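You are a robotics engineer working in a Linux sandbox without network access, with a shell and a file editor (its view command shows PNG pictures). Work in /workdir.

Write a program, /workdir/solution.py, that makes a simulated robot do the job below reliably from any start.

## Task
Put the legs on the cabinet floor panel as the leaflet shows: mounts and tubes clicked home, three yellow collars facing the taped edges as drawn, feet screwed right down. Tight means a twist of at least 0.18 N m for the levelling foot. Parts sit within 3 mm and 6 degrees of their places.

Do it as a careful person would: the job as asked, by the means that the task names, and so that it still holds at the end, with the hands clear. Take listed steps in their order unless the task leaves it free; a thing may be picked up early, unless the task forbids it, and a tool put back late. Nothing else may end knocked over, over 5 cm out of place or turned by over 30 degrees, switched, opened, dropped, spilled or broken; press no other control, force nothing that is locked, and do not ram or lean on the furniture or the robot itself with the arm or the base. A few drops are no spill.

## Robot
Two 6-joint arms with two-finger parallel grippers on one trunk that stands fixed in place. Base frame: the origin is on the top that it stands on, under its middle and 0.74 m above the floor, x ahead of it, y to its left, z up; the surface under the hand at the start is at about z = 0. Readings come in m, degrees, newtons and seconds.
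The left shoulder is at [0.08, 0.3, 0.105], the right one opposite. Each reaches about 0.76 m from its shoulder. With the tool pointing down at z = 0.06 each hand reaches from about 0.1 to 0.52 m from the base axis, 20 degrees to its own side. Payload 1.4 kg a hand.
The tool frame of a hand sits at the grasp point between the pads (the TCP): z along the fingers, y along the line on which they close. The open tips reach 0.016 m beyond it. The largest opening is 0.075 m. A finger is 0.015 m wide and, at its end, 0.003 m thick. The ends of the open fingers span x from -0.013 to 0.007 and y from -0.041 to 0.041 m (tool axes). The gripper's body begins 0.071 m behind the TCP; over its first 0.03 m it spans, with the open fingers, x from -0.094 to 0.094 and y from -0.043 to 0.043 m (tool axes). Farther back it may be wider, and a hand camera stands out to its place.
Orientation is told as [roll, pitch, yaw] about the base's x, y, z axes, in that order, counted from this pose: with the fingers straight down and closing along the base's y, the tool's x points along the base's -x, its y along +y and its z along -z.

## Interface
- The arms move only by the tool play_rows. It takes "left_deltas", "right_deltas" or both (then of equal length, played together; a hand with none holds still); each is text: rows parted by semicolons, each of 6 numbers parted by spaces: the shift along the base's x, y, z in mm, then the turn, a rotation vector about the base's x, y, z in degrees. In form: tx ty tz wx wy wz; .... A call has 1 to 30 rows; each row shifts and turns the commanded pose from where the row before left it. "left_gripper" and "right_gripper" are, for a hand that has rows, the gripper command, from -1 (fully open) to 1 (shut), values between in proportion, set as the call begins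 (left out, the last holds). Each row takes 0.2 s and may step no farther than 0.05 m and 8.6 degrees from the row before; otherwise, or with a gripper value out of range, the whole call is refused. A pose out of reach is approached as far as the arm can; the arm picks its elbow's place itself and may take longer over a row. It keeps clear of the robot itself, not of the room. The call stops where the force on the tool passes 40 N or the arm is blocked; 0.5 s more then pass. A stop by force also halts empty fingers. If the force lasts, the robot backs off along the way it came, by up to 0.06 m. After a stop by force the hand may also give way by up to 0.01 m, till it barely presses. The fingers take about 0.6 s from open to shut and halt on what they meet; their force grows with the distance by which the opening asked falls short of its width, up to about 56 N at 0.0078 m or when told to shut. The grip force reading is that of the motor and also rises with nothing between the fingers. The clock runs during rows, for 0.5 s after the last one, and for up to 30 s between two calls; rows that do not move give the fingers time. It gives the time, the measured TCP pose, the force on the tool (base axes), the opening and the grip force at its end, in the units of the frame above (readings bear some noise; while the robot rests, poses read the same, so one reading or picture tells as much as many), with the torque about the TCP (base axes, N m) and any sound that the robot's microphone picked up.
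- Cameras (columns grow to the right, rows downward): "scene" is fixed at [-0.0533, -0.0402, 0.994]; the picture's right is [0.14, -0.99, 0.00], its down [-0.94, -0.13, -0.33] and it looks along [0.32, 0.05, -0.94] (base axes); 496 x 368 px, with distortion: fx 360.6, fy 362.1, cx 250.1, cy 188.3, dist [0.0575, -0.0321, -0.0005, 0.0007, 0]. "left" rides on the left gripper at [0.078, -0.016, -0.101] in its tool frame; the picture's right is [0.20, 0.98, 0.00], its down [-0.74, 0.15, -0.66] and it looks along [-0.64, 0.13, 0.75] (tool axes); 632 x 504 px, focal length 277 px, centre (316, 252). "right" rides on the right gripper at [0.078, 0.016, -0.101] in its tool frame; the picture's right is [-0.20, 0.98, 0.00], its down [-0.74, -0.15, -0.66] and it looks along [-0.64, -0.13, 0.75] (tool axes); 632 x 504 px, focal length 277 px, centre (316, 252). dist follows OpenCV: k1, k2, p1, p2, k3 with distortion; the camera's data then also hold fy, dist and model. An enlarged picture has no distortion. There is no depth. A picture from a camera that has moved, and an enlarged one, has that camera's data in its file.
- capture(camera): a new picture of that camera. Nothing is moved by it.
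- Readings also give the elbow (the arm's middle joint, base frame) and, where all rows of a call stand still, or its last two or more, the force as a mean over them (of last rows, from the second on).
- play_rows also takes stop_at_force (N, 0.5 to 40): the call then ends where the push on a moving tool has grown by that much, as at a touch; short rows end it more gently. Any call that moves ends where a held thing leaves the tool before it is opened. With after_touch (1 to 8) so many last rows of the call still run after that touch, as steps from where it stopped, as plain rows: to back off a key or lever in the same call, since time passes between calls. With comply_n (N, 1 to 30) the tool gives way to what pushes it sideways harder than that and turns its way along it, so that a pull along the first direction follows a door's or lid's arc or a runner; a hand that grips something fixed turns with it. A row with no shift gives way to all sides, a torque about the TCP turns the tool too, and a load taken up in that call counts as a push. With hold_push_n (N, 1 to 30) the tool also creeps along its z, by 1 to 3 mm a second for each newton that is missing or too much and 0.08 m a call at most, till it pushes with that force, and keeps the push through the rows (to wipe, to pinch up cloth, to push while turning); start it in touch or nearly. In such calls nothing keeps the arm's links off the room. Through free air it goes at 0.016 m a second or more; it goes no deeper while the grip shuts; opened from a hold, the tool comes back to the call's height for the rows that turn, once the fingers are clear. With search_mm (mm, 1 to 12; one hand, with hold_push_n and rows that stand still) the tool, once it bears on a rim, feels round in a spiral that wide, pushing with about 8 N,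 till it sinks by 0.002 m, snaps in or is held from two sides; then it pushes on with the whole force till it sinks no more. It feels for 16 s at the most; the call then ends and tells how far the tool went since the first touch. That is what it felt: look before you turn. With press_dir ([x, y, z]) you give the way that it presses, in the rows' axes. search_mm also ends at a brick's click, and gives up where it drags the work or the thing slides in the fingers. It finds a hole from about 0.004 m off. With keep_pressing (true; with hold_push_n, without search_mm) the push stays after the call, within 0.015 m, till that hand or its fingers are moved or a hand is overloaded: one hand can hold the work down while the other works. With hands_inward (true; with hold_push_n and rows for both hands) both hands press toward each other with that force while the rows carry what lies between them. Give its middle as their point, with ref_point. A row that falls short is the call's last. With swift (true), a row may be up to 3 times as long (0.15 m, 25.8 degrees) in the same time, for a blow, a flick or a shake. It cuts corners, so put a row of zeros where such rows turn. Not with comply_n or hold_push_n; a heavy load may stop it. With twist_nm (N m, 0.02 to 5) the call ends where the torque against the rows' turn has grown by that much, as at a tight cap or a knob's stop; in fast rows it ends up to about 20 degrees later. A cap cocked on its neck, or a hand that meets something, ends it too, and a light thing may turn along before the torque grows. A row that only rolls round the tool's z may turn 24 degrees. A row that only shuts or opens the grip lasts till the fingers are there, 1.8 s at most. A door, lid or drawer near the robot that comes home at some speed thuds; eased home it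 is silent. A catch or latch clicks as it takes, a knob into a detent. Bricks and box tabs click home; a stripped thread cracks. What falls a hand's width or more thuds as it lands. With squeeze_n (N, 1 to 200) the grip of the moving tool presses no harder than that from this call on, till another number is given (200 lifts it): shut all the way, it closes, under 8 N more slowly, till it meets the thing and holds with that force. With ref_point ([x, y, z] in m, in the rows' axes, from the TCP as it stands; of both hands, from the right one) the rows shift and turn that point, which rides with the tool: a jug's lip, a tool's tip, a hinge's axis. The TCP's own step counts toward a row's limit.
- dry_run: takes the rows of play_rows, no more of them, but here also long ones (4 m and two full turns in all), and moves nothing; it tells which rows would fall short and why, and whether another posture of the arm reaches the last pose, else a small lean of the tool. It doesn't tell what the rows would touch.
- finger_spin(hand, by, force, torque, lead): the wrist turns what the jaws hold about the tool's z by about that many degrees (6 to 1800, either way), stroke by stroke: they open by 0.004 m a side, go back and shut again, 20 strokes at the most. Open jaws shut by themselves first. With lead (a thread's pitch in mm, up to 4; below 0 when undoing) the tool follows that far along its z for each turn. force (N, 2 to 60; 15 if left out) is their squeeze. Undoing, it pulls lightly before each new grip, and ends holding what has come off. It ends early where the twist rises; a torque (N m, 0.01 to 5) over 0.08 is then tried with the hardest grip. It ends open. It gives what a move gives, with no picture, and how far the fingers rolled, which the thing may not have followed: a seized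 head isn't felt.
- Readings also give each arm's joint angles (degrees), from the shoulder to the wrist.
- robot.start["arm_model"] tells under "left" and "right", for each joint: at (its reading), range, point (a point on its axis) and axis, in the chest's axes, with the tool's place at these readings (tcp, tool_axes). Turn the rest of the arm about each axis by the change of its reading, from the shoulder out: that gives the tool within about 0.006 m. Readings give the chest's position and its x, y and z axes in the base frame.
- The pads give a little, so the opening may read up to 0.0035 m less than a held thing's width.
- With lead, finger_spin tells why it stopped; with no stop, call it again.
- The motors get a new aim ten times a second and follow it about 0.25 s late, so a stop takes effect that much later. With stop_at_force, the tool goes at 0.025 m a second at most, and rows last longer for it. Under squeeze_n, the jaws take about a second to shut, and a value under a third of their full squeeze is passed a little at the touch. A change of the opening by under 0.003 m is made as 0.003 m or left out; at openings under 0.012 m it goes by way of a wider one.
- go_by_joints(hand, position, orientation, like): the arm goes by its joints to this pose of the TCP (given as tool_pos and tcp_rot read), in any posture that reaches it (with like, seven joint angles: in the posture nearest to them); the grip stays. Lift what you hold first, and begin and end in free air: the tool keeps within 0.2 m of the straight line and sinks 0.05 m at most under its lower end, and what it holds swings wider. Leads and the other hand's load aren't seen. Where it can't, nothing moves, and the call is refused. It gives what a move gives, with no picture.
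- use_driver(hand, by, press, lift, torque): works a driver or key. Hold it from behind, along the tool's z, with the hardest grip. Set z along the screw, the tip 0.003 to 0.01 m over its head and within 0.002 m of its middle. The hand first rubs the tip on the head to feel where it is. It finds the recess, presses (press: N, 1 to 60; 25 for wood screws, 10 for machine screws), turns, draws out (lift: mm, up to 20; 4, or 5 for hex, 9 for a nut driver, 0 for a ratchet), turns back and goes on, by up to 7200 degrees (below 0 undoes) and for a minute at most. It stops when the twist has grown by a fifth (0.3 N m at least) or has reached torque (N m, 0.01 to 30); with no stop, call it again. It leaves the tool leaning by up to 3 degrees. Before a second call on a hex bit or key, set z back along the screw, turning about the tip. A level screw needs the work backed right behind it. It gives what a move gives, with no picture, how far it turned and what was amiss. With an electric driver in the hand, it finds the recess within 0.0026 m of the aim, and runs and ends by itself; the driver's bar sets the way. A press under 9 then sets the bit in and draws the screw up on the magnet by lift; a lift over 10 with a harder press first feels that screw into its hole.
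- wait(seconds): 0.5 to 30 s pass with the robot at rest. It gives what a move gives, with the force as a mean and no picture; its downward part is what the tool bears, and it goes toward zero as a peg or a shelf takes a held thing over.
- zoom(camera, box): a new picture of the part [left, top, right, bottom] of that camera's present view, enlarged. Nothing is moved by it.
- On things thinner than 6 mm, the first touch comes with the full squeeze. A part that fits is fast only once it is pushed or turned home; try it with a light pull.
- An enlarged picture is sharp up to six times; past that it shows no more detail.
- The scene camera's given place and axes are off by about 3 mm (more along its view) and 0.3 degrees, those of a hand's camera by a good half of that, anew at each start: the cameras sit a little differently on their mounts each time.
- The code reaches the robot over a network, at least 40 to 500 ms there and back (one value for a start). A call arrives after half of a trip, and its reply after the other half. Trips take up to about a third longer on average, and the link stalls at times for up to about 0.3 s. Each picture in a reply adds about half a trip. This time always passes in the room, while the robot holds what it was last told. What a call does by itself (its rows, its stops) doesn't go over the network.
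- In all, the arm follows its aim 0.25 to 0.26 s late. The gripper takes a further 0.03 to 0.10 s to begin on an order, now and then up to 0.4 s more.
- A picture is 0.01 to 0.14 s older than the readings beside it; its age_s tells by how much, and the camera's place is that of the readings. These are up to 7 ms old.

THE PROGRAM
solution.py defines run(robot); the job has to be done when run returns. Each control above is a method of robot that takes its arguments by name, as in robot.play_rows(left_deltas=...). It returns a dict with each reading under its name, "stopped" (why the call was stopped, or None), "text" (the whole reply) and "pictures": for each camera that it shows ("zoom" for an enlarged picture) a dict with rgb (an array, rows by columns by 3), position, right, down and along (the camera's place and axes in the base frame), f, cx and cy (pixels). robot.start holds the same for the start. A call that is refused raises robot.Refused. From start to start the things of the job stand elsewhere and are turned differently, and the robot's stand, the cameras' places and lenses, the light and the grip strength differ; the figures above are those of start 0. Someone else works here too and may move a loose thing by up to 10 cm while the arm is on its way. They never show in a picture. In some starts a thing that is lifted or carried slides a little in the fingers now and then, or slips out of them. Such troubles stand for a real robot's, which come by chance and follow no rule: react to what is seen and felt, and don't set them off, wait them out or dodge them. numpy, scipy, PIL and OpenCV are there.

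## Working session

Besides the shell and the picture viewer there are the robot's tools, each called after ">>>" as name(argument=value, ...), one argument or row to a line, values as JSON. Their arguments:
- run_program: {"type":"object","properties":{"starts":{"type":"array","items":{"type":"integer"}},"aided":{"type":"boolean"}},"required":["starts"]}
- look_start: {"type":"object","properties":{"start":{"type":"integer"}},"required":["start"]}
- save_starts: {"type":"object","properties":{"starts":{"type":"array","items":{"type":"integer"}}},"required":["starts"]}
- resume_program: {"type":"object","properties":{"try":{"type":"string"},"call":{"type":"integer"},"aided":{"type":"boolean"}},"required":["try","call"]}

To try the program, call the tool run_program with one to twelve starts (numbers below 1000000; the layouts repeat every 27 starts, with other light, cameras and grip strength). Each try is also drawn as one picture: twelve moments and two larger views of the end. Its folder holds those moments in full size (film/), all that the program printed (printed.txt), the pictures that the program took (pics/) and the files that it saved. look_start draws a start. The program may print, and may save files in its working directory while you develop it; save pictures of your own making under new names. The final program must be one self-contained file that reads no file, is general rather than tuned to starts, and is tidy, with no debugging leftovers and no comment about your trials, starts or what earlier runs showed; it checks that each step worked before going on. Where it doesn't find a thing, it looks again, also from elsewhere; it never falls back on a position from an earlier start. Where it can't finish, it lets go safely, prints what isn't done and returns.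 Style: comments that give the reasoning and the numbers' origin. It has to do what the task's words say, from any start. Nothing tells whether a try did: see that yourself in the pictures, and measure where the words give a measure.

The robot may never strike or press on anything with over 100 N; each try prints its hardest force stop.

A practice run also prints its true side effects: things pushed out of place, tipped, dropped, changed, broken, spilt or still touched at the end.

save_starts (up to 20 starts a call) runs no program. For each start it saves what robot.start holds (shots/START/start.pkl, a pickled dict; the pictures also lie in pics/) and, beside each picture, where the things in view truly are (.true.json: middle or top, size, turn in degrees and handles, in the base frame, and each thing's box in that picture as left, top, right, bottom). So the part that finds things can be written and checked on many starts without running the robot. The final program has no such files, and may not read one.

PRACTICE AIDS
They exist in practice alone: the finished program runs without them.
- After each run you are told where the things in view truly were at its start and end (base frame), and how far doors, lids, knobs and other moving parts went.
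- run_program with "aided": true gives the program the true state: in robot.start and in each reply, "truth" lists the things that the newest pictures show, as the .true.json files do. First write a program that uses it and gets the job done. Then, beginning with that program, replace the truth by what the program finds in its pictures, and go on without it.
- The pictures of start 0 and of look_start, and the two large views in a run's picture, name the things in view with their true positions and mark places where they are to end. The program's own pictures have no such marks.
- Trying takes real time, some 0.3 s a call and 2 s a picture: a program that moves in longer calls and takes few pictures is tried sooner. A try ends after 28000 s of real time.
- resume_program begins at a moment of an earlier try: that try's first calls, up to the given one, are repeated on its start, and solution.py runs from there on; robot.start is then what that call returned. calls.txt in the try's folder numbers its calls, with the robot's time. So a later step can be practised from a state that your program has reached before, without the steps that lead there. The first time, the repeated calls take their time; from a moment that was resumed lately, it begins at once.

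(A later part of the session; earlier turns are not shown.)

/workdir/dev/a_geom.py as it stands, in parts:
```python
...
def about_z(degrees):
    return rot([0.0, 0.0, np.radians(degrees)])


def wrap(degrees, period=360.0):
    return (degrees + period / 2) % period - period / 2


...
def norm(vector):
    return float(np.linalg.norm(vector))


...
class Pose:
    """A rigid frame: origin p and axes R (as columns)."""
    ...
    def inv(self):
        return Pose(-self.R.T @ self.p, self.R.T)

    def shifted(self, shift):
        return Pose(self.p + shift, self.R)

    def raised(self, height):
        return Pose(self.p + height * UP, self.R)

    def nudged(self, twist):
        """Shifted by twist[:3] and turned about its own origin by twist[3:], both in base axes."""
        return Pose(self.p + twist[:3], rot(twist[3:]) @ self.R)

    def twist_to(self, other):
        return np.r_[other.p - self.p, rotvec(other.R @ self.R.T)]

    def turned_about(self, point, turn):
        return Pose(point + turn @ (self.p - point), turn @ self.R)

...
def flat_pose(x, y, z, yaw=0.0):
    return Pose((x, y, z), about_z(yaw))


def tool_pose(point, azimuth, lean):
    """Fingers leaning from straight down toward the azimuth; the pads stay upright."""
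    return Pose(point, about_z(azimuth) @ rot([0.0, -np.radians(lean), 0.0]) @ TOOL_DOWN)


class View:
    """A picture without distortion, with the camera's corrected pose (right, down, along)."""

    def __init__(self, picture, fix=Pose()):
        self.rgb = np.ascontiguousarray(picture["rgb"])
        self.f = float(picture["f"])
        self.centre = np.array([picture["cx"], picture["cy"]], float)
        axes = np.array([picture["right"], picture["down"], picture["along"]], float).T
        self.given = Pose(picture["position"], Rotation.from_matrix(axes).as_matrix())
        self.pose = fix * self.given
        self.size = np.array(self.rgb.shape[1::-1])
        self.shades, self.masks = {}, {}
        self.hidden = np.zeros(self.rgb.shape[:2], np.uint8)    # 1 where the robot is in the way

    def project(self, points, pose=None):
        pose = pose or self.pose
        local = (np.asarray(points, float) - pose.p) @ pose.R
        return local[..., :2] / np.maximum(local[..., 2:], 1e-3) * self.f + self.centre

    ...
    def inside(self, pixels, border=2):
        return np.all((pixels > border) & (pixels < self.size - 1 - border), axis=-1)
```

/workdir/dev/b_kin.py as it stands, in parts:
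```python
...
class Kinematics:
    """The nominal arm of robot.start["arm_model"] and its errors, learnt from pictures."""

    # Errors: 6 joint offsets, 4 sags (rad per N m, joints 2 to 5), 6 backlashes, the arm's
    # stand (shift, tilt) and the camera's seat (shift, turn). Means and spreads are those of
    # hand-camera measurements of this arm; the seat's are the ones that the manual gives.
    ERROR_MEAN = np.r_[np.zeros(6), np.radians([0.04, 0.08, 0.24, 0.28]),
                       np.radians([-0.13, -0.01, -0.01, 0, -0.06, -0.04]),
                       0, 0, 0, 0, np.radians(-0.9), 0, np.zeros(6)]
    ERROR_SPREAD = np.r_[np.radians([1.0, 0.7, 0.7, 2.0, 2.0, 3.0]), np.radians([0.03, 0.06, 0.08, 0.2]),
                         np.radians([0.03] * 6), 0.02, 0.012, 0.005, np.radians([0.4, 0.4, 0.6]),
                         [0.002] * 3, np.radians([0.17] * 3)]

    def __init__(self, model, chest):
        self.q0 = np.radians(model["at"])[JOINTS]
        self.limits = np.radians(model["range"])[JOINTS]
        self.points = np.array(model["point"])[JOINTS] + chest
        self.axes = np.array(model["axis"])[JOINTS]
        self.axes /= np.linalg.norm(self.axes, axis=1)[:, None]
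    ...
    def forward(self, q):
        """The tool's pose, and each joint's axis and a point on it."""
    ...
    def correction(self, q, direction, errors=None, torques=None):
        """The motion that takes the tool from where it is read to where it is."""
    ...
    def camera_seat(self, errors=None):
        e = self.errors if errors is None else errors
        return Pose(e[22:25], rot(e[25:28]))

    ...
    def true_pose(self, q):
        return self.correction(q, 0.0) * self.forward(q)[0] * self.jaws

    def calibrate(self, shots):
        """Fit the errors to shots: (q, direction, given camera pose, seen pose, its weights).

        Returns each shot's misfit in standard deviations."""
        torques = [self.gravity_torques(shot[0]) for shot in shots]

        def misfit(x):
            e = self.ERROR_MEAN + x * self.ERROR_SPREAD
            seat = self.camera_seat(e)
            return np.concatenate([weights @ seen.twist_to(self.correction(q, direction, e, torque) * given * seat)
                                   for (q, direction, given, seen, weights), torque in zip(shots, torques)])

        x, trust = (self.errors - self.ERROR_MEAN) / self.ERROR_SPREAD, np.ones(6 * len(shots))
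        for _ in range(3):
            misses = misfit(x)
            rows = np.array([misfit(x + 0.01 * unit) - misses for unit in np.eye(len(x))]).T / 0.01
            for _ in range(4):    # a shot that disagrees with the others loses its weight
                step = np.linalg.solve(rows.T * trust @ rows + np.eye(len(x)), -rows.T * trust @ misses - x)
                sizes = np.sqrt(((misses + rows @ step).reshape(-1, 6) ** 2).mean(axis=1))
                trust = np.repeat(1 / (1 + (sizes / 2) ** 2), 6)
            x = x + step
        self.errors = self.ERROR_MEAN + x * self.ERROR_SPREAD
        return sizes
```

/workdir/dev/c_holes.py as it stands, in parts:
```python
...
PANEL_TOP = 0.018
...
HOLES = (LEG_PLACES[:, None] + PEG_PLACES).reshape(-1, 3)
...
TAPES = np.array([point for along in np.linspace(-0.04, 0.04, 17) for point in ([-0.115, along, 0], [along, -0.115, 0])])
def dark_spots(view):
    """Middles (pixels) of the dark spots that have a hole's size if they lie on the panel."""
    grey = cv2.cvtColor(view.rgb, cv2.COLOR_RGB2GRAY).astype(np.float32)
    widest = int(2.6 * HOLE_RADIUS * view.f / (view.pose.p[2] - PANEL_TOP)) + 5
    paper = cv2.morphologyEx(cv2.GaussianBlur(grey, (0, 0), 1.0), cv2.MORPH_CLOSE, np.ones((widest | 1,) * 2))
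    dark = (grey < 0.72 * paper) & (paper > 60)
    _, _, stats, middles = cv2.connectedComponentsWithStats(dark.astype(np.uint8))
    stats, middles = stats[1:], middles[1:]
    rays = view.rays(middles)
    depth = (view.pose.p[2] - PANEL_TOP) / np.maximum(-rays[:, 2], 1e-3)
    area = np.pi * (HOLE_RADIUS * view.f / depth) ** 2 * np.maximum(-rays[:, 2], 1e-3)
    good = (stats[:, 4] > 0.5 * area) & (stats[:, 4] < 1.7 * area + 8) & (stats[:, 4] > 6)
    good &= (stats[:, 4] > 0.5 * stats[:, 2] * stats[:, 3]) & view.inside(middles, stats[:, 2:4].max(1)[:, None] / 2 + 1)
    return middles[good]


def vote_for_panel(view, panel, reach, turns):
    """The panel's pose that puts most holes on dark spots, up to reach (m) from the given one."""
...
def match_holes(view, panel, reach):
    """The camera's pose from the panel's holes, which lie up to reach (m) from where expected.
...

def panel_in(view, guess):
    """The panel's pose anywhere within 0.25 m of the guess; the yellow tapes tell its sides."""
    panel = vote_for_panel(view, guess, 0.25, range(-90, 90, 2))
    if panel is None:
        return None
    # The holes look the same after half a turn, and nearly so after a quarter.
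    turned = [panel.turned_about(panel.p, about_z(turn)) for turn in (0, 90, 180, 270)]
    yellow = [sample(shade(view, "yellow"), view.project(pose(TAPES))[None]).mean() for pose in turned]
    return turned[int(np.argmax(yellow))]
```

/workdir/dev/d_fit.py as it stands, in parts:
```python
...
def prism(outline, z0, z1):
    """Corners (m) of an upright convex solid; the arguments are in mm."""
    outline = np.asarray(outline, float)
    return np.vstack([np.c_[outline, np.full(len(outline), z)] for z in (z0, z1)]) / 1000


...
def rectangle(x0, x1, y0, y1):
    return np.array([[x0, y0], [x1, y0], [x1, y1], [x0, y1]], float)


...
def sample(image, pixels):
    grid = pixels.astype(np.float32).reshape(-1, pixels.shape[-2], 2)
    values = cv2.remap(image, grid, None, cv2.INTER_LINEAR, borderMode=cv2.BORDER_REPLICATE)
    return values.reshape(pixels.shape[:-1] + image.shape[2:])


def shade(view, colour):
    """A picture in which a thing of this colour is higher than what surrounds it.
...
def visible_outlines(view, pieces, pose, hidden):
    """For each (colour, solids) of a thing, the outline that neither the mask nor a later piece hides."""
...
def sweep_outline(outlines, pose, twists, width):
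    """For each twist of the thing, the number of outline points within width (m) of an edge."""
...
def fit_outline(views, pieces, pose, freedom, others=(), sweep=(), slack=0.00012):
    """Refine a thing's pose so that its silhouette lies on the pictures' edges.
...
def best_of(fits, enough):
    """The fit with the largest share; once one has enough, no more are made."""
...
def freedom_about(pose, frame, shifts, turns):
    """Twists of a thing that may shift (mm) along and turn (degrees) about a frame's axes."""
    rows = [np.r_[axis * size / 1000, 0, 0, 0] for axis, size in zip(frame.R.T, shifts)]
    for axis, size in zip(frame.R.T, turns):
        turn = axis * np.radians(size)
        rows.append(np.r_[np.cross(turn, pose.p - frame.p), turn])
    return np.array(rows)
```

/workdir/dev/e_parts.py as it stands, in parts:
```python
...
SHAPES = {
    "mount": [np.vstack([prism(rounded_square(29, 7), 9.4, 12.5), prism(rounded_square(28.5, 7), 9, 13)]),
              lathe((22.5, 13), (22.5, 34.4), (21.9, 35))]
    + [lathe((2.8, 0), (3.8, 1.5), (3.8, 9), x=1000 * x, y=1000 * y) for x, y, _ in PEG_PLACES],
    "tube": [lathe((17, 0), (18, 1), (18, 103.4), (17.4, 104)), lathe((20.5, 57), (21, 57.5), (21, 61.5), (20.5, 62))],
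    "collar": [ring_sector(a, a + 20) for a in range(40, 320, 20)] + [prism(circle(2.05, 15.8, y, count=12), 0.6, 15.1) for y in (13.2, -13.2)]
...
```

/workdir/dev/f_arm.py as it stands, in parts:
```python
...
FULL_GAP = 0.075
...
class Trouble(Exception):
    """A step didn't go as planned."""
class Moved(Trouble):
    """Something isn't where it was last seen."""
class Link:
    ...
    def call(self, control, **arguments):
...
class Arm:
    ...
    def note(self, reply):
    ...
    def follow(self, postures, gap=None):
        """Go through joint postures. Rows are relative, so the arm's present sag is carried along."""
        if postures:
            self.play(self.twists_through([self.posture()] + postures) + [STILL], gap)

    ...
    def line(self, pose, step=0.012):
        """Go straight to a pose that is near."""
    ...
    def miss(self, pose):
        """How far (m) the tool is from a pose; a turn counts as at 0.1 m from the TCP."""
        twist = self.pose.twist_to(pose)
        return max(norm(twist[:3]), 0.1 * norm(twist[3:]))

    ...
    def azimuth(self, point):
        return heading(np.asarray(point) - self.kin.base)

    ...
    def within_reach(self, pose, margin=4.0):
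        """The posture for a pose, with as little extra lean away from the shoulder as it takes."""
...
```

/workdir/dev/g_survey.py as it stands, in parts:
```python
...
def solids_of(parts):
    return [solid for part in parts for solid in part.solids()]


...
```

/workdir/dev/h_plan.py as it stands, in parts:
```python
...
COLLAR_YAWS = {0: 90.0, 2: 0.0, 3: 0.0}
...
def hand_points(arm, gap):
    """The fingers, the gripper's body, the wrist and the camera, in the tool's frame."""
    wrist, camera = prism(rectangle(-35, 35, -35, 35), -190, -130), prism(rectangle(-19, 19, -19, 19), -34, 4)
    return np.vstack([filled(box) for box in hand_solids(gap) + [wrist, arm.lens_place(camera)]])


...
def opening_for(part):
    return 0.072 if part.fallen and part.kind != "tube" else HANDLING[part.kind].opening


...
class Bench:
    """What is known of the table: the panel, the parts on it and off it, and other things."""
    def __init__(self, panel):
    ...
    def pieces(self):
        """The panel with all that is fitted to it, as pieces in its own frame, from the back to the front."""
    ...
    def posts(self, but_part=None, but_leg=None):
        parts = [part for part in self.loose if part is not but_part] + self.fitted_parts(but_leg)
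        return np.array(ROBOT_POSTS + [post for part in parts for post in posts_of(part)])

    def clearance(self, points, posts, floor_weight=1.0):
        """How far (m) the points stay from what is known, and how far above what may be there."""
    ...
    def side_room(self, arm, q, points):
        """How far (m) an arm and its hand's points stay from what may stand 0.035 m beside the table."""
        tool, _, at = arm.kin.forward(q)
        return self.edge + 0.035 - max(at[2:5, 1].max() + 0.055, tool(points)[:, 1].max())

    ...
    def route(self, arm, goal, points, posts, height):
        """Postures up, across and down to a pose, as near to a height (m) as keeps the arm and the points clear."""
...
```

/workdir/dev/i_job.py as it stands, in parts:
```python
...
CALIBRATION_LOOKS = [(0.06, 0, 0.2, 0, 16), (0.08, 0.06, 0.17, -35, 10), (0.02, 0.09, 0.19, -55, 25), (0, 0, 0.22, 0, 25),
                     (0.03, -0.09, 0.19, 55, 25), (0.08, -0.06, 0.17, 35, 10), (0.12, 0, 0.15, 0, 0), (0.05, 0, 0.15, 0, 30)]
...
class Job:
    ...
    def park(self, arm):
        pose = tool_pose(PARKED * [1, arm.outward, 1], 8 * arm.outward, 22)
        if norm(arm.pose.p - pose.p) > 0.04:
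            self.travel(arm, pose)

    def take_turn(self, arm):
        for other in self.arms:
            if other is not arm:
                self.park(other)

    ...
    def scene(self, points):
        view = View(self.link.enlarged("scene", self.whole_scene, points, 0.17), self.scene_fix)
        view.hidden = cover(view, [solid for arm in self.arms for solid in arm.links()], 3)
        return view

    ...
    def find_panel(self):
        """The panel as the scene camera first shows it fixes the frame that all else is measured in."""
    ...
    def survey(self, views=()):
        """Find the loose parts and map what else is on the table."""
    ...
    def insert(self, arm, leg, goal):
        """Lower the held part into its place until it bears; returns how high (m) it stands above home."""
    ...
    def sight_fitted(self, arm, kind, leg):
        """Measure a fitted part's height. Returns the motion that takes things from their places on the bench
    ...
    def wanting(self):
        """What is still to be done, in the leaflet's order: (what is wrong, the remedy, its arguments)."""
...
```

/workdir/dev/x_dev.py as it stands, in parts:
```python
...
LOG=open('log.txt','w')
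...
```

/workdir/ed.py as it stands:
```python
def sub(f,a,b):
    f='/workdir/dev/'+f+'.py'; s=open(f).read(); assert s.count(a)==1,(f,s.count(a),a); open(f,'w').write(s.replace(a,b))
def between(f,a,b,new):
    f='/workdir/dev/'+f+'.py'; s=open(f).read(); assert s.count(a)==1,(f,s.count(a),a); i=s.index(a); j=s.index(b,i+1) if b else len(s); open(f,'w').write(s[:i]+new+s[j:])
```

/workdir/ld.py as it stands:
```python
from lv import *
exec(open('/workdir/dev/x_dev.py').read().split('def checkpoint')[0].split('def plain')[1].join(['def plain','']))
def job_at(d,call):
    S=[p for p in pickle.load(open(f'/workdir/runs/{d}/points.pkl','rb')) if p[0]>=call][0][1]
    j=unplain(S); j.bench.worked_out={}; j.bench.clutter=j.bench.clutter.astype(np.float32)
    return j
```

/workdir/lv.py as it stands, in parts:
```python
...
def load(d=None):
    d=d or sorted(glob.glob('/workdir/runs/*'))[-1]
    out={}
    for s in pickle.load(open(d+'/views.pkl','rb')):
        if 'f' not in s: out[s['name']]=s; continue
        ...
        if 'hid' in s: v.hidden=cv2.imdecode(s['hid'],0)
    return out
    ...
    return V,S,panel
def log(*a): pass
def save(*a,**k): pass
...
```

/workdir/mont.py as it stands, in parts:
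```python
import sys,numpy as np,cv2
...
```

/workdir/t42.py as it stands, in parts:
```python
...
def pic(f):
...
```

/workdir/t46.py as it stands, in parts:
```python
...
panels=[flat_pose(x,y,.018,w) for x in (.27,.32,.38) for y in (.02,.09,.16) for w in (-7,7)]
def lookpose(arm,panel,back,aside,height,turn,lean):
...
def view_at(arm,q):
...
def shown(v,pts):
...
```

```bash
cd /workdir && grep -n -A12 "^@ 549" runs/053_start40/log.txt | cut -c1-220; grep -n -B16 "^@ 549" runs/053_start40/log.txt | cut -c1-220; grep -n "TROUBLE\|^@" runs/053_start40/log.txt | tail -14; cat > t47.py <<'E'
from ld import *
job=job_at('053_start40',549); b=job.bench
print(b.panel.p,b.panel.yaw,job.aligned,b.edge,[ (a.side,a.pose.p) for a in job.arms],[w[0:3:2] for w in job.wanting()])
for leg in COLLAR_YAWS:
    seat=b.seat('collar',leg)
    effort=lambda arm,side: norm(seat.p - arm.kin.base) + abs(wrap(arm.azimuth(seat.p) - seat.yaw - 40 * side)) / 200
    arm,side=min(itertools.product(job.arms,(1,-1)),key=lambda a:effort(*a))
    for az in seat.yaw+side*np.array([40,25,55]):
        pose=tool_pose(seat.p*[1,1,0]+about_z(az)@[-.03,0,.18],az,20); q=arm.within_reach(pose,1.0)
        r=b.route(arm,pose,hand_points(arm,.075),b.posts(),.17)
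        print(leg,arm.side,round(az),q is not None and np.degrees(q),r and [len(x) for x in r])
E
python3 t47.py
```

```text
280:@ 549 cpu 104 real 2138
281-TROUBLE there is no clear way
282-@ 550 cpu 104 real 2143
283-   panel again [282.07  56.71  18.  ] 0.5 0.8
284-      rival mount (0, 0) [ 145.37 -149.92    0.14] 3 0.71 0.25 0.76
285-      rival foot (0, 0) [ 137.21 -146.46   -0.25] 2 0.67 0.99 0.59
286-      rival tube (0, 0) [ 142.68 -138.81    0.55] -3 0.62 0.18 0.79
287-      rival mount (0, 0) [ 312.99 -135.34    0.42] 42 0.72 0.41 0.63
288-      rival tube (0, 0) [ 306.9  -140.88    0.01] 2 0.6 0.24 0.53
289-      rival foot (0, 0) [ 307.51 -138.82   -0.53] -1 0.59 0.98 0.5
290-      rival mount (0, 0) [ 233.62 -231.56   -0.21] 62 0.66 0.34 0.78
291-      rival tube (0, 0) [ 221.49 -232.39    0.04] -3 0.56 0.2 0.64
292-      rival foot (0, 0) [ 227.96 -234.2     0.03] 1 0.56 0.93 0.56
264-MOVE collar 2 left 2.3 [467.56 333.    -0.37] lean 30 t 924.4 plans 0 (0, 0) goal [193.41 -36.91  84.  ] 0
265-   loose 0.99 0.28 [-1.33  0.29  1.07] -0.1
266-   grip 0.0426 [-1.9 -0.9 -0.4] [-0.48  0.19  0.15]
267-   held 1.0 0.14 [ 0.14 -0.22 -0.43] [0.22 0.04 0.22] y -0.2
268-   panel 0.83 1.35 [0.33 0.11 0.39] 0.14
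269-   aim (0, 0) [ 0.15 -0.37 45.02]
270-   sunk 49 [ 0.9   0.42 -0.58] [-1.3 -3.3  7.4]
271-   home -0.2 [-1.3 -3.3  7.4] 8
272-@ 543 cpu 104 real 2119
273-   panel 0.93 1.26 [ 0.63 -0.53  0.11] -0.13
274-   fitted collar 0 0.98 0.19 [ 0.1  -0.   -0.81] 0.2
275-   collar 0 0.2 0.0
276-@ 547 cpu 104 real 2132
277-   panel 0.87 2.51 [ 0.76  0.44 -0.38] 0.04
278-   fitted collar 2 1.0 0.19 [ 0.07  0.21 -1.21] 0.1
279-   collar 2 0.1 0.0
280:@ 549 cpu 104 real 2138
252:@ 473 cpu 95 real 1832
263:@ 515 cpu 100 real 2007
272:@ 543 cpu 104 real 2119
276:@ 547 cpu 104 real 2132
280:@ 549 cpu 104 real 2138
281:TROUBLE there is no clear way
282:@ 550 cpu 104 real 2143
297:TROUBLE there is no clear way
298:@ 581 cpu 109 real 2231
313:TROUBLE there is no clear way
314:@ 612 cpu 113 real 2323
329:TROUBLE there is no clear way
330:@ 643 cpu 118 real 2417
345:TROUBLE there is no clear wayTraceback (most recent call last):
  File "/workdir/t47.py", line 3, in <module>
    print(b.panel.p,b.panel.yaw,job.aligned,b.edge,[ (a.side,a.pose.p) for a in job.arms],[w[0:3:2] for w in job.wanting()])
                                                                                                             ~~~~~~~~~~~^^
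  File "<string>", line 562, in wanting
AttributeError: 'Job' object has no attribute 'link'
```

```bash
cd /workdir && sed -i 's/,\[w\[0:3:2\] for w in job.wanting()\])/)/' t47.py && cat >> t47.py <<'E'
seat=b.seat('collar',3); arm=job.arms[0]; az=seat.yaw-40
pose=tool_pose(seat.p*[1,1,0]+about_z(az)@[-.03,0,.18],az,20); q=arm.within_reach(pose,1.0); pts=hand_points(arm,.075)
print('end',b.clearance(arm.kin.true_pose(q)(pts),b.posts()),b.side_room(arm,q,pts))
for z in (0,.02,.04,.06,.08,.1):
    q=arm.within_reach(pose.raised(z)); 
    if q is not None: print(z,b.clearance(arm.kin.true_pose(q)(pts),b.posts()),b.side_room(arm,q,pts),arm.kin.forward(q)[2][2:5,:].round(3).tolist())
E
python3 t47.py
```

```text
[0.28 0.06 0.02] 0.49521340988039086 {0, 2} 0.4040000000000009 [('left', array([0.27, 0.33, 0.23])), ('right', array([ 0.17, -0.05,  0.18]))]
0 right 50 [ 39.8   17.2   71.54  70.65  85.88 -11.37] [0, 8, 0]
0 right 65 [ 38.06  18.75  69.31  73.09  80.46 -27.32] [0, 11, 0]
0 right 35 [41.65 17.03 71.77 70.4  91.61  4.48] [0, 7, 0]
2 right 40 [67.22 -6.31 97.2  70.15 98.3  24.02] [0, 1, 0]
2 right 25 [ 69.32  -3.92  94.72  73.54 103.12  40.73] [0, 4, 0]
2 right 55 [64.71 -7.59 98.51 68.35 92.61  7.38] [0, 4, 0]
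3 left -40 [ 53.93 -31.29 112.56  74.14  92.73  14.86] None
3 left -25 [ 58.22 -29.56 111.53  75.98  98.74  33.34] None
3 left -55 [ 49.14 -31.64 112.8   73.79  86.06  -3.78] None
end (np.float64(0.03696618287364131), np.float64(0.20750883194116426)) -0.010866654991897595
0 (np.float64(0.03696618287364131), np.float64(0.20750883194116426)) -0.010866654991897595 [[-0.009, 0.395, 0.331], [0.128, 0.207, 0.427], [0.168, 0.153, 0.376]]
0.02 (np.float64(0.05696696713748434), np.float64(0.22751007232006823)) -0.005004309173819943 [[-0.005, 0.389, 0.335], [0.128, 0.207, 0.447], [0.168, 0.153, 0.396]]
0.04 (np.float64(0.07696768314560731), np.float64(0.24751121099580187)) 0.0017924474833094783 [[-0.0, 0.382, 0.339], [0.129, 0.207, 0.467], [0.168, 0.153, 0.416]]
0.06 (np.float64(0.09659277539232636), np.float64(0.26140913261138443)) 0.0009256877135817576 [[-0.001, 0.383, 0.339], [0.121, 0.217, 0.484], [0.162, 0.161, 0.437]]
0.08 (np.float64(0.11597280504620477), np.float64(0.26888080413931786)) -0.0075851741839337294 [[-0.006, 0.392, 0.333], [0.106, 0.236, 0.497], [0.149, 0.176, 0.458]]
0.1 (np.float64(0.13555314847425037), np.float64(0.2760365841759127)) -0.015325346391104555 [[-0.01, 0.399, 0.328], [0.092, 0.255, 0.508], [0.137, 0.192, 0.476]]
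```

```bash
cd /workdir && cat > t48.py <<'E'
exec(open('t46.py').read().split('res=[]')[0])
job.bench.edge=.4; pts=hand_points(arm,.075)
for L in CALIBRATION_LOOKS+[(.12,-.03,.22,0,16),(.1,-.03,.22,0,16),(.1,0,.22,0,16),(.12,0,.22,0,16),(.1,0,.2,0,12)]:
    out=[]
    for p in panels[::2]:
        q=arm.within_reach(lookpose(arm,p,*L))
        out.append('None' if q is None else f'{shown(view_at(arm,q),p(HOLES)).sum()}/{1000*job.bench.side_room(arm,q,pts):.0f}')
    q=arm.within_reach(lookpose(arm,nom,*L)); v=view_at(arm,q)
    print(L,out,[int(shown(v,p(HOLES)).sum()) for p in panels[::2]],[int(shown(v,p(TAPES)).sum()) for p in panels[::2]])
import json
P=[]
for d in sorted(glob.glob('shots/*')):
    for f in glob.glob(d+'/**/*scene.true.json',recursive=True):
        T=json.load(open(f)); T=T if isinstance(T,list) else T.get('things',T)
        for t in T:
            if 'panel' in t['name']: P.append((int(d[6:])%27,round(t['centre'][0],3),round(t['centre'][1],3)))
print(sorted(set(P)))
E
python3 t48.py
```

```text
(0.06, 0, 0.2, 0, 16) ['12/95', '12/55', '13/35', '12/117', '13/80', '14/61', '13/142', '13/107', '12/86'] [11, 10, 8, 12, 13, 11, 15, 16, 14] [17, 17, 17, 34, 17, 17, 26, 34, 30]
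(0.08, 0.06, 0.17, -35, 10) ['13/94', '14/62', '16/55', '14/112', '15/81', '16/70', '14/131', '16/101', '16/79'] [16, 15, 12, 14, 15, 12, 12, 14, 10] [18, 23, 22, 28, 30, 31, 22, 34, 34]
(0.02, 0.09, 0.19, -55, 25) ['12/120', '11/88', '12/38', '11/131', '12/97', '12/38', '11/136', '12/103', '12/38'] [16, 11, 8, 15, 12, 8, 16, 13, 8] [27, 34, 21, 34, 34, 23, 34, 34, 25]
(0, 0, 0.22, 0, 25) ['7/117', '8/74', '8/50', '8/139', '8/98', '8/74', '8/164', '8/124', '8/97'] [8, 6, 4, 8, 8, 8, 12, 10, 8] [13, 7, 0, 17, 16, 10, 17, 17, 17]
(0.03, -0.09, 0.19, 55, 25) ['13/135', '13/89', '13/44', '13/160', '13/116', '13/84', '13/189', '13/148', '13/116'] [11, 12, 11, 12, 13, 14, 14, 16, 15] [0, 7, 27, 11, 30, 34, 34, 34, 34]
(0.08, -0.06, 0.17, 35, 10) ['12/102', '12/56', '13/25', '13/127', '12/85', '14/58', '12/154', '13/117', '14/91'] [13, 12, 13, 16, 12, 12, 13, 14, 12] [17, 22, 29, 34, 34, 34, 34, 26, 34]
(0.12, 0, 0.15, 0, 0) ['10/92', '11/51', '13/24', '11/115', '12/78', '13/58', '12/138', '13/105', '13/84'] [12, 13, 14, 13, 12, 14, 12, 8, 14] [26, 26, 25, 17, 17, 32, 4, 29, 34]
(0.05, 0, 0.15, 0, 30) ['12/46', '12/10', '10/-1', '12/71', '11/41', '10/31', '12/99', '10/73', '10/60'] [10, 8, 8, 12, 11, 9, 16, 15, 13] [17, 17, 15, 19, 17, 17, 32, 34, 17]
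(0.12, -0.03, 0.22, 0, 16) ['16/54', '16/7', '14/-38', '16/80', '16/46', '16/21', '16/109', '16/79', '16/62'] [13, 14, 12, 16, 16, 14, 14, 16, 16] [34, 26, 17, 27, 34, 33, 25, 34, 34]
(0.1, -0.03, 0.22, 0, 16) ['15/71', '15/31', '14/-8', '15/96', '15/60', '16/33', '15/124', '16/92', '16/72'] [11, 12, 10, 16, 15, 13, 15, 16, 16] [33, 17, 17, 30, 34, 22, 24, 34, 34]
(0.1, 0, 0.22, 0, 16) ['14/69', '15/34', '14/8', '14/93', '15/60', '15/41', '15/118', '15/89', '15/72'] [12, 12, 10, 13, 15, 13, 16, 16, 16] [29, 17, 17, 34, 34, 18, 22, 34, 34]
(0.12, 0, 0.22, 0, 16) ['16/54', '15/13', '14/-15', '16/78', '16/48', '16/32', '16/104', '16/78', '15/64'] [12, 12, 11, 14, 16, 14, 16, 15, 16] [34, 22, 17, 33, 31, 30, 20, 34, 34]
(0.1, 0, 0.2, 0, 12) ['15/77', '16/39', '15/11', '16/100', '16/66', '14/51', '16/125', '16/94', '14/76'] [12, 12, 11, 13, 16, 14, 16, 14, 16] [34, 21, 17, 31, 26, 28, 18, 30, 34]
[(0, 0.29, 0.059), (1, 0.345, 0.148), (2, 0.313, 0.137), (3, 0.35, 0.036), (4, 0.358, 0.057), (5, 0.328, 0.134), (6, 0.304, 0.038), (7, 0.292, 0.152), (8, 0.327, 0.034), (9, 0.365, 0.04), (10, 0.336, 0.05), (11, 0.288, 0.131), (12, 0.302, 0.138), (13, 0.282, 0.062), (14, 0.356, 0.054), (15, 0.336, 0.147), (16, 0.273, 0.045), (17, 0.355, 0.054), (18, 0.307, 0.043), (19, 0.3, 0.049)]
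```

```bash
cd /workdir && cat ed.py && cat > /tmp/e1.py <<'E'
import sys; sys.path.insert(0,'/workdir')
from ed import *
sub('a_geom','''    def __init__(self, picture, fix=Pose()):''','''    def __init__(self, picture):''')
sub('a_geom','''        self.given = Pose(picture["position"], Rotation.from_matrix(axes).as_matrix())
        self.pose = fix * self.given
''','''        self.pose = self.given = Pose(picture["position"], Rotation.from_matrix(axes).as_matrix())
''')
sub('b_kin','''    # hand-camera measurements of this arm; the seat's are the ones that the manual gives.
''','''    # hand-camera measurements of this arm; the seat's are the ones that the manual gives. The
    # stand's place and turn are left free, since the panel's aren't known beforehand.
''')
sub('b_kin','''0.02, 0.012, 0.005, np.radians([0.4, 0.4, 0.6]),''','''0.03, 0.03, 0.005, np.radians([0.4, 0.4, 4.0]),''')
sub('b_kin','''        self.errors = self.ERROR_MEAN + x * self.ERROR_SPREAD
        return sizes
''','''        self.errors = self.ERROR_MEAN + x * self.ERROR_SPREAD
        return sizes

    def anchor(self):
        """Move the frame so that the stand is square and the hand started where it was read; returns that motion.

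        At the start pose the readings are right to 2 or 3 mm, whatever the joints' errors are."""
        before = self.correction(self.q0, 0.0)
        self.errors[21] = 0.0
        self.errors[16:18] += (self.home.p - self.correction(self.q0, 0.0)(self.home.p))[:2]
        return self.correction(self.q0, 0.0) * before.inv()
''')
sub('c_holes','''    dark = (grey < 0.72 * paper) & (paper > 60)
''','''    dark = (grey < 0.72 * paper) & (paper > 60) & (view.hidden == 0)
''')
between('c_holes','def panel_in(',None,'''def tape_contrast(view, panel, pose):
    """How much yellower a picture, taken from this pose, is on the tapes than just inside them."""
    tapes, within = (view.project(panel(TAPES * scale), pose) for scale in (1.0, 0.7))
    shown = view.inside(tapes) & view.inside(within) & (sample(view.hidden, tapes[None])[0] == 0)
    contrast = sample(shade(view, "yellow"), tapes[None]) - sample(shade(view, "yellow"), within[None])
    return np.median(contrast[0, shown]) if shown.sum() > 12 else 0.0


def panel_in(view, guess):
    """The bare panel's pose within 0.2 m of the guess, or None."""
    # Two groups of holes also suit a panel that lies a leg's spacing off, so each search spans less than that.
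    for shift in sorted(itertools.product((0, -0.12, 0.12), (0, -0.12, 0.12), (0,)), key=norm):
        near = vote_for_panel(view, guess.shifted(shift), 0.087, range(-45, 45, 2))
        # The holes look the same after half a turn, and nearly so after a quarter; the tapes tell the sides.
        for turn in (0, 90, -90, 180) if near else ():
            panel = near.turned_about(near.p, about_z(turn))
            match = match_holes(view, panel, 0.03)
            if match and tape_contrast(view, panel, match[0]) > 0.25:
                return panel
    return None
''')
E
grep -n "def between" -A12 ed.py
```

```text
def sub(f,a,b):
    f='/workdir/dev/'+f+'.py'; s=open(f).read(); assert s.count(a)==1,(f,s.count(a),a); open(f,'w').write(s.replace(a,b))
def between(f,a,b,new):
    f='/workdir/dev/'+f+'.py'; s=open(f).read(); assert s.count(a)==1,(f,s.count(a),a); i=s.index(a); j=s.index(b,i+1) if b else len(s); open(f,'w').write(s[:i]+new+s[j:])
3:def between(f,a,b,new):
4-    f='/workdir/dev/'+f+'.py'; s=open(f).read(); assert s.count(a)==1,(f,s.count(a),a); i=s.index(a); j=s.index(b,i+1) if b else len(s); open(f,'w').write(s[:i]+new+s[j:])
```

```bash
cd /workdir && cat >> /tmp/e1.py <<'E'
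between('f_arm','''
    def enlarged(self, camera''','''

class Arm:''','')
between('f_arm','''        view = View(self.link.call("capture"''','''        view.given, view.pose''','''        view = View(self.link.call("capture", camera=self.side)["pictures"][self.side] if points is None
                    else self.link.call("zoom", camera=self.side, box=self.lens.box_round(points))["pictures"]["zoom"])
''')
sub('a_geom','''        return np.all((pixels > border) & (pixels < self.size - 1 - border), axis=-1)
''','''        return np.all((pixels > border) & (pixels < self.size - 1 - border), axis=-1)

    def box_round(self, points):
        """A part of the picture, of its shape and at least 0.4 of its size, that holds the points."""
        pixels = self.project(points)
        low, high = np.clip(pixels.min(0), 0, self.size), np.clip(pixels.max(0), 0, self.size)
        half = self.size / 2 * np.clip(1.1 * ((high - low) / self.size).max(), 0.4, 1.0)
        middle = np.clip((low + high) / 2, half, self.size - half)
        return [int(round(edge)) for edge in np.r_[middle - half, middle + half]]
''')
between('f_arm','''        for _ in range(tries):
            if self.miss(pose) < tolerance''','''            self.line(pose)''','''        for attempt in range(tries + 3):    # the last three only if it is still far off
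            if self.miss(pose) < tolerance and abs((pose.p - self.pose.p) @ pose.R[:, 1]) < off_centre:
                break
            if attempt >= tries and self.miss(pose) < tolerance + 0.003:
                break
            if attempt >= 3: log('      settle', attempt, self.pose.twist_to(pose) * np.repeat([1000, 57.3], 3))
''')
sub('f_arm',"log('   held up', _,","log('   held up', attempt,")
sub('f_arm',"            if attempt >= 3: log('      settle', attempt, self.pose.twist_to(pose) * np.repeat([1000, 57.3], 3))\n","            log('      settle', attempt, self.pose.twist_to(pose) * np.repeat([1000, 57.3], 3), when=attempt and self.miss(pose) > tolerance + 0.002)\n")
sub('x_dev',"def log(*a): print(*[round(float(x),4) if isinstance(x,np.floating) else x for x in a],file=LOG,flush=True)","def log(*a,when=True): when and print(*[round(float(x),4) if isinstance(x,np.floating) else x for x in a],file=LOG,flush=True)")
sub('x_dev',"; s[2]['whole_scene'][2]['rgb']=None","")

sub('i_job','''CALIBRATION_LOOKS = [(0.06, 0, 0.2, 0, 16), (0.08, 0.06, 0.17, -35, 10), (0.02, 0.09, 0.19, -55, 25), (0, 0, 0.22, 0, 25),
                     (0.03, -0.09, 0.19, 55, 25), (0.08, -0.06, 0.17, 35, 10), (0.12, 0, 0.15, 0, 0), (0.05, 0, 0.15, 0, 30)]''',
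'''PANEL_LOOKS = [(0.1, 0, 0.2, 0, 12), (0.08, 0.06, 0.17, -35, 10), (0.02, 0.09, 0.19, -55, 25), (0, 0, 0.22, 0, 25),
               (0.03, -0.09, 0.19, 55, 25), (0.08, -0.06, 0.17, 35, 10), (0.12, 0, 0.15, 0, 0), (0.05, 0, 0.15, 0, 30)]''')
sub('i_job','''        self.whole_scene, self.scene_fix = View(robot.start["pictures"]["scene"]), Pose()
        self.bench = Bench(flat_pose(0.32, 0.09, PANEL_TOP))
''','''        self.bench = Bench(flat_pose(0.32, 0.09, PANEL_TOP))    # where the search for the panel begins
''')
between('i_job','''    def travel(self''','''        rise, across, fall = route''','''    def way(self, arm, goal, gap):
        points, lowest = hand_points(arm, max(arm.gap, gap or 0)), 0.17    # an empty hand passes over everything
        if arm.part:
            points, lowest = np.vstack([points, arm.hold(np.vstack(SHAPES[arm.part.kind])[::3])]), min(arm.pose.p[2], goal.p[2])
        return self.bench.route(arm, goal, points, self.bench.posts(arm.part), lowest)

    def travel(self, arm, goal, gap=None):
        """Go up, across and down to a pose; the fingers take the gap on the way across."""
        route = self.way(arm, goal, gap)
        if route is None:
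            raise Trouble("there is no clear way")
''')
between('i_job','''    def scene(self''','''    def look(self''','''    def visit(self, stations, most):
        """Take an empty hand to one (arm, pose) after another, leaving out those that it can't get to; yields the arm."""
        for arm, pose in itertools.islice(((arm, pose) for arm, pose in stations if not arm.part and self.way(arm, pose, FULL_GAP)), most):
            self.take_turn(arm)
            self.travel(arm, pose, FULL_GAP)
            yield arm

    def over_panel(self, arm, back, aside, height, turn, lean):
        middle = self.bench.panel.p
        azimuth, farther = arm.azimuth(middle), 0.6 * max(norm((middle - arm.kin.base)[:2]) - 0.42, 0)
        return tool_pose(middle + about_z(azimuth) @ [-back - farther, aside, height - PANEL_TOP], azimuth + turn, lean)

''')
between('i_job','''    def find_panel(self''','''    def survey(self''','''    def find_panel(self):
        """Find the bare panel, to some 0.02 m while the arms' errors are unknown."""
        for arm in self.visit([(arm, self.over_panel(arm, *look)) for arm in self.arms for look in PANEL_LOOKS], 12):
            view = self.look(arm)
            panel = panel_in(view, self.bench.panel)
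            save('find', view)
            if panel is not None:
                log('   found', 1000 * panel.p, round(panel.yaw, 1))
                self.bench.panel = panel
                return
        raise Trouble("the panel isn't to be seen")

    def find_panel_again(self):
        """Look for the panel, with all that is fitted to it, up to 0.12 m from where it was."""
        bench = self.bench
        for arm in self.visit([(arm, self.over_panel(arm, *look)) for look in PANEL_LOOKS for arm in self.arms], 4):
            view = self.look(arm)
            pose, share, _ = best_of((panel_near(view, bench.pieces(), bench.panel, reach) for reach in (0.006, 0.12)), 0.7)
            log('   panel again', pose.p * 1000, round(pose.yaw, 1), round(share, 2))
            save('again', view, fits=[(solids, pose) for _, solids in bench.pieces()])
            if share > 0.55:
                bench.panel = flat_pose(*pose.p[:2], PANEL_TOP, pose.yaw)
                return

    def calibrate(self, arm):
        """Learn an arm's errors from pictures of the panel's holes; returns those pictures.

        The left arm comes first and fixes the frame that all else is measured in."""
        bench, taken, shots = self.bench, [], []

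        def add_shot(view, q, direction, reach):
            view.pose = arm.kin.correction(q, direction) * view.given * arm.kin.camera_seat()
            match = match_holes(view, bench.panel, reach)
            if match:
                shots.append((q, direction, view.given, *match))

        self.take_turn(arm)
        for look in PANEL_LOOKS:
            posture = arm.within_reach(self.over_panel(arm, *look))
            if posture is None:
                continue
            arm.follow(arm.between(arm.posture(), posture))
            taken.append((self.look(arm), arm.q, arm.direction))
            add_shot(*taken[-1], 0.06)
            if len(shots) == 1:
                arm.kin.calibrate(shots)
                arm.note(arm.reply)
        # With the errors roughly known, the holes are found in the pictures that failed at first.
        for _ in range(2):
            if shots:
                misfits = arm.kin.calibrate(shots)
            if arm.side == "left":
                panel = arm.kin.anchor() * bench.panel
                bench.panel = flat_pose(*panel.p[:2], PANEL_TOP, panel.yaw)
            shots.clear()
            for shot in taken:
                add_shot(*shot, 0.03)
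        arm.note(arm.reply)
        if len(shots) < 4:
            raise Trouble(f"the {arm.side} camera doesn't make out the holes")
        log('cal', arm.side, misfits, arm.kin.errors[22:25] * 1000, 'panel', 1000 * bench.panel.p, round(bench.panel.yaw, 2), 'stand', 1000 * arm.kin.errors[16:19], np.degrees(arm.kin.errors[19:22]))
        save('shots' + arm.side, None, shots=[(q, d, g.p, g.R, s.p, s.R, w) for q, d, g, s, w in shots])
        return [view for view, _, _ in taken]

''')
sub('i_job','''        halves = {arm: bench.panel(prism(rectangle(-260, 280, -40 * arm.outward, 420 * arm.outward), 0, 50)) for arm in self.arms}
''','')
sub('i_job','''                views.append(self.scene(halves[arm]))
                for azimuth''','''                for azimuth''')
sub('i_job','''                    if (azimuth, distance, turn) == looks[0]:    # the arm now hides other things
                        views.append(self.scene(halves[arm]))
''','')
between('i_job','''        for picture in (view, self.scene(''','''    # Handling''','''        for other in bench.loose:
            if other is not part and is_gone(view, other, solids_of(rest for rest in everything if rest is not other)):
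                save('gone', view, fits=[(SHAPES[other.kind], other.pose)])
                bench.loose.remove(other)
                raise Moved(f"a {other.kind} isn't where it was")

''')
between('i_job','''        arm, side = min(itertools.product(self.arms, (1, -1))''','''            _, share, error = self.sight_fitted(arm, "collar", leg)''','''        stations = [(arm, tool_pose(seat.p * [1, 1, 0] + about_z(azimuth) @ [-0.03, 0, 0.18], azimuth, 20))
                    for arm, side in sorted(itertools.product(self.arms, (1, -1)), key=lambda pair: effort(*pair))
                    for azimuth in seat.yaw + side * np.array([40, 25, 55])]
        for arm in self.visit(stations, 3 + 2 * self.repeats):
''')
sub('i_job','''        part, bench = arm.part, self.bench
        points, posts = hand_points(arm, opening_for(part)), bench.posts(part)
''','''        part, bench = arm.part, self.bench
        self.take_turn(arm)
        points, posts = hand_points(arm, opening_for(part)), bench.posts(part)
''')
between('i_job','''            if arm.pose.p[2] < 0.15:''','''        if norm(self.bench.panel.p - panel.p) > 0.004:''','''            arm.kin.errors = arm.kin.ERROR_MEAN.copy()
            arm.note(arm.reply)
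            if norm(arm.read.p - arm.kin.home.p) < 0.02:    # the hands start low among the parts
                arm.line(tool_pose(arm.pose.p + [-0.03, 0, 0.06], 0, 15))
            self.park(arm)
        self.find_panel()
        views = [view for arm in self.arms for view in self.calibrate(arm)]
        panel = self.bench.panel
        self.find_panel_again()
''')
sub('g_survey','''def is_gone(view, part, others):''','''def panel_near(view, pieces, panel, reach):
    """Fit the panel and what is on it within reach (m) and 30 degrees of a pose; returns what fit_outline does."""
    steps = np.arange(-reach, reach + 0.001, 0.006)
    twists = np.array([[x, y, 0, 0, 0, turn] for x in steps for y in steps for turn in np.radians(range(-30, 31, 3))])
    outlines = visible_outlines(view, pieces, panel, view.hidden)
    score = np.concatenate([sweep_outline(outlines, panel, some, 0.005) for some in np.array_split(twists, 20)])
    start = panel.nudged(twists[score.argmax()])
    return fit_outline([view], pieces, start, freedom_about(start, start, (2, 2, 1), (0.15, 0.15, 1)), (), (0, 1, 5), 0.0004)


def is_gone(view, part, others):''')
E
python3 /tmp/e1.py && grep -n "scene\|CALIBRATION" dev/[a-j]_*.py; sed -i 's/^def log(\*a): pass/def log(*a,**k): pass/' lv.py
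cat > t49.py <<'E'
# panel_in on the uncalibrated first looks of earlier runs
from lv import *
from t42 import pic
import time,json
nom=flat_pose(.32,.09,.018); T={0:(0.29, 0.059), 1:(0.345, 0.148), 2:(0.313, 0.137), 3:(0.35, 0.036), 4:(0.358, 0.057), 5:(0.328, 0.134), 6:(0.304, 0.038), 7:(0.292, 0.152), 8:(0.327, 0.034), 9:(0.365, 0.04), 10:(0.336, 0.05), 11:(0.288, 0.131), 12:(0.302, 0.138), 13:(0.282, 0.062), 14:(0.356, 0.054), 15:(0.336, 0.147), 16:(0.273, 0.045), 17:(0.355, 0.054), 18:(0.307, 0.043), 19:(0.3, 0.049)}
seen=set(); tc=tape_contrast; last=[]
def tape_contrast(*a): last.append(tc(*a)); return last[-1]
for r in sorted(glob.glob('runs/0[2-5]*'),reverse=True):
    s=int(r.split('start')[1].split('_')[0]); fs=sorted(glob.glob(r+'/pics/0[0-3]*_left.png'))[1:9]
    if s in seen or len(fs)<8: continue
    seen.add(s); row=[]
    for f in fs:
        v=View(pic(f)); last.clear(); t=time.time(); p=panel_in(v,nom)
        row.append('-'+str(np.round(last,2)) if p is None else f'{1000*norm(p.p[:2]-T[s%27]):.0f}/{p.yaw:.0f}/{last[-1]:.2f}')
    print(s,*row,sep='  ')
E
python3 t49.py
```

```text
dev/g_survey.py:9:# The arms' base plates and the scene camera's pole.Traceback (most recent call last):
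  File "/workdir/t49.py", line 14, in <module>
    row.append('-'+str(np.round(last,2)) if p is None else f'{1000*norm(p.p[:2]-T[s%27]):.0f}/{p.yaw:.0f}/{last[-1]:.2f}')
                                                                                                           ~~~~^^^^
IndexError: list index out of range
```

```bash
cd /workdir && sed -i 's/^for r in sorted(glob.glob(.runs\/0\[2-5\]/import lv; lv.tape_contrast=tape_contrast\n&/' t49.py && time python3 t49.py
```

```text
46  20/3/0.65  16/3/0.60  15/3/0.63  -[]  19/5/0.71  15/5/0.66  11/3/0.59  -[-0.  0.]
41  25/-3/0.74  21/-3/0.70  28/-7/0.74  -[]  24/-1/0.86  20/-1/0.83  21/-3/0.65  -[]
40  34/1/0.61  29/1/0.63  -[]  -[]  -[]  37/3/0.65  -[]  -[]
39  10/-1/0.80  10/-1/0.73  14/-3/0.73  -[]  10/-1/0.79  7/-1/0.79  7/-1/0.55  11/-1/0.81
36  8/9/0.88  7/9/0.80  2/9/0.77  -[]  12/9/0.91  8/9/0.82  7/9/0.74  14/9/0.92
35  24/-1/0.75  19/-1/0.62  16/-1/0.67  23/-1/0.85  24/1/0.94  25/-1/0.89  23/-1/0.67  -[]
34  3/-3/0.71  3/-3/0.68  5/-3/0.67  -[]  5/-3/0.76  9/-3/0.72  10/-1/0.63  3/-3/0.71
30  18/3/0.79  13/3/0.74  17/5/0.74  -[]  21/1/0.83  17/1/0.77  19/3/0.67  12/3/0.81
29  5/7/0.85  3/7/0.70  4/7/0.72  -[]  4/7/0.92  2/7/0.87  3/7/0.74  8/7/0.91
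28  16/3/0.78  13/3/0.67  11/3/0.67  -[]  28/5/0.82  19/5/0.77  -[]  -[]
27  8/-3/0.73  4/-3/0.62  8/-5/0.65  -[]  8/-3/0.78  9/-3/0.78  9/-3/0.66  7/-3/0.74
9  12/9/0.73  8/9/0.63  1/9/0.67  -[]  12/9/0.89  8/9/0.85  8/9/0.70  14/9/0.79
7  7/-3/0.98  8/-3/0.83  9/-3/0.81  -[]  3/-3/0.93  9/-3/0.96  11/-1/0.75  8/-3/1.00
5  25/-1/0.72  18/-1/0.63  17/1/0.64  -[]  28/3/0.84  23/1/0.75  15/1/0.61  -[]
3  22/3/0.89  17/3/0.68  23/5/0.71  -[]  21/1/0.89  18/1/0.84  24/3/0.69  22/3/0.88
2  3/7/0.71  4/7/0.61  2/7/0.62  -[]  8/7/0.78  2/7/0.72  2/7/0.56  3/7/0.72
18  11/-9/0.72  8/-9/0.68  12/-11/0.71  -[]  12/-9/0.77  10/-9/0.74  10/-9/0.59  14/-9/0.72
6  9/-1/0.91  4/-1/0.80  8/-1/0.83  -[]  9/-1/0.92  4/-1/0.84  5/-1/0.74  11/1/0.93
4  18/-1/0.75  10/-1/0.64  -[]  -[]  20/-1/0.79  15/-1/0.75  16/-1/0.62  17/-1/0.74
19  21/3/0.66  13/3/0.59  12/3/0.64  -[]  22/5/0.81  19/5/0.72  -[]  -[]
17  15/-3/0.71  13/-3/0.66  26/-7/0.72  -[]  15/-3/0.76  17/-3/0.71  23/-3/0.64  14/-3/0.71
16  9/-5/0.69  7/-7/0.67  9/-7/0.70  -[ 0.   -0.01  0.   -0.01]  7/-7/0.78  7/-5/0.69  9/-5/0.64  7/-5/0.76
15  27/13/0.82  11/13/0.75  13/11/0.74  -[]  -[]  16/11/0.83  15/11/0.62  -[]
11  14/1/0.85  10/1/0.67  15/-1/0.71  -[]  14/-1/0.85  10/1/0.85  10/1/0.65  13/1/0.87
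10  26/-5/0.78  16/-5/0.76  17/-7/0.79  -[]  28/-3/0.88  22/-3/0.81  -[]  -[]
8  21/-1/0.71  18/-1/0.66  19/-3/0.68  -[]  24/1/0.76  19/1/0.76  20/-1/0.63  26/-1/0.75
14  24/-3/0.88  19/-3/0.76  26/-7/0.79  -[]  27/-1/0.93  20/-1/0.90  21/-3/0.75  -[]
13  -[]  29/1/0.73  -[]  -[]  -[]  35/1/0.77  -[]  -[]
12  6/-1/0.74  5/-1/0.69  12/-3/0.70  -[]  11/-1/0.80  5/-1/0.74  4/-1/0.56  7/-1/0.74
1  21/3/0.74  20/3/0.54  18/3/0.58  -[]  23/5/0.77  19/5/0.76  -[]  -[]
real	0m20.102s
user	0m19.662s
sys	0m1.538s
```

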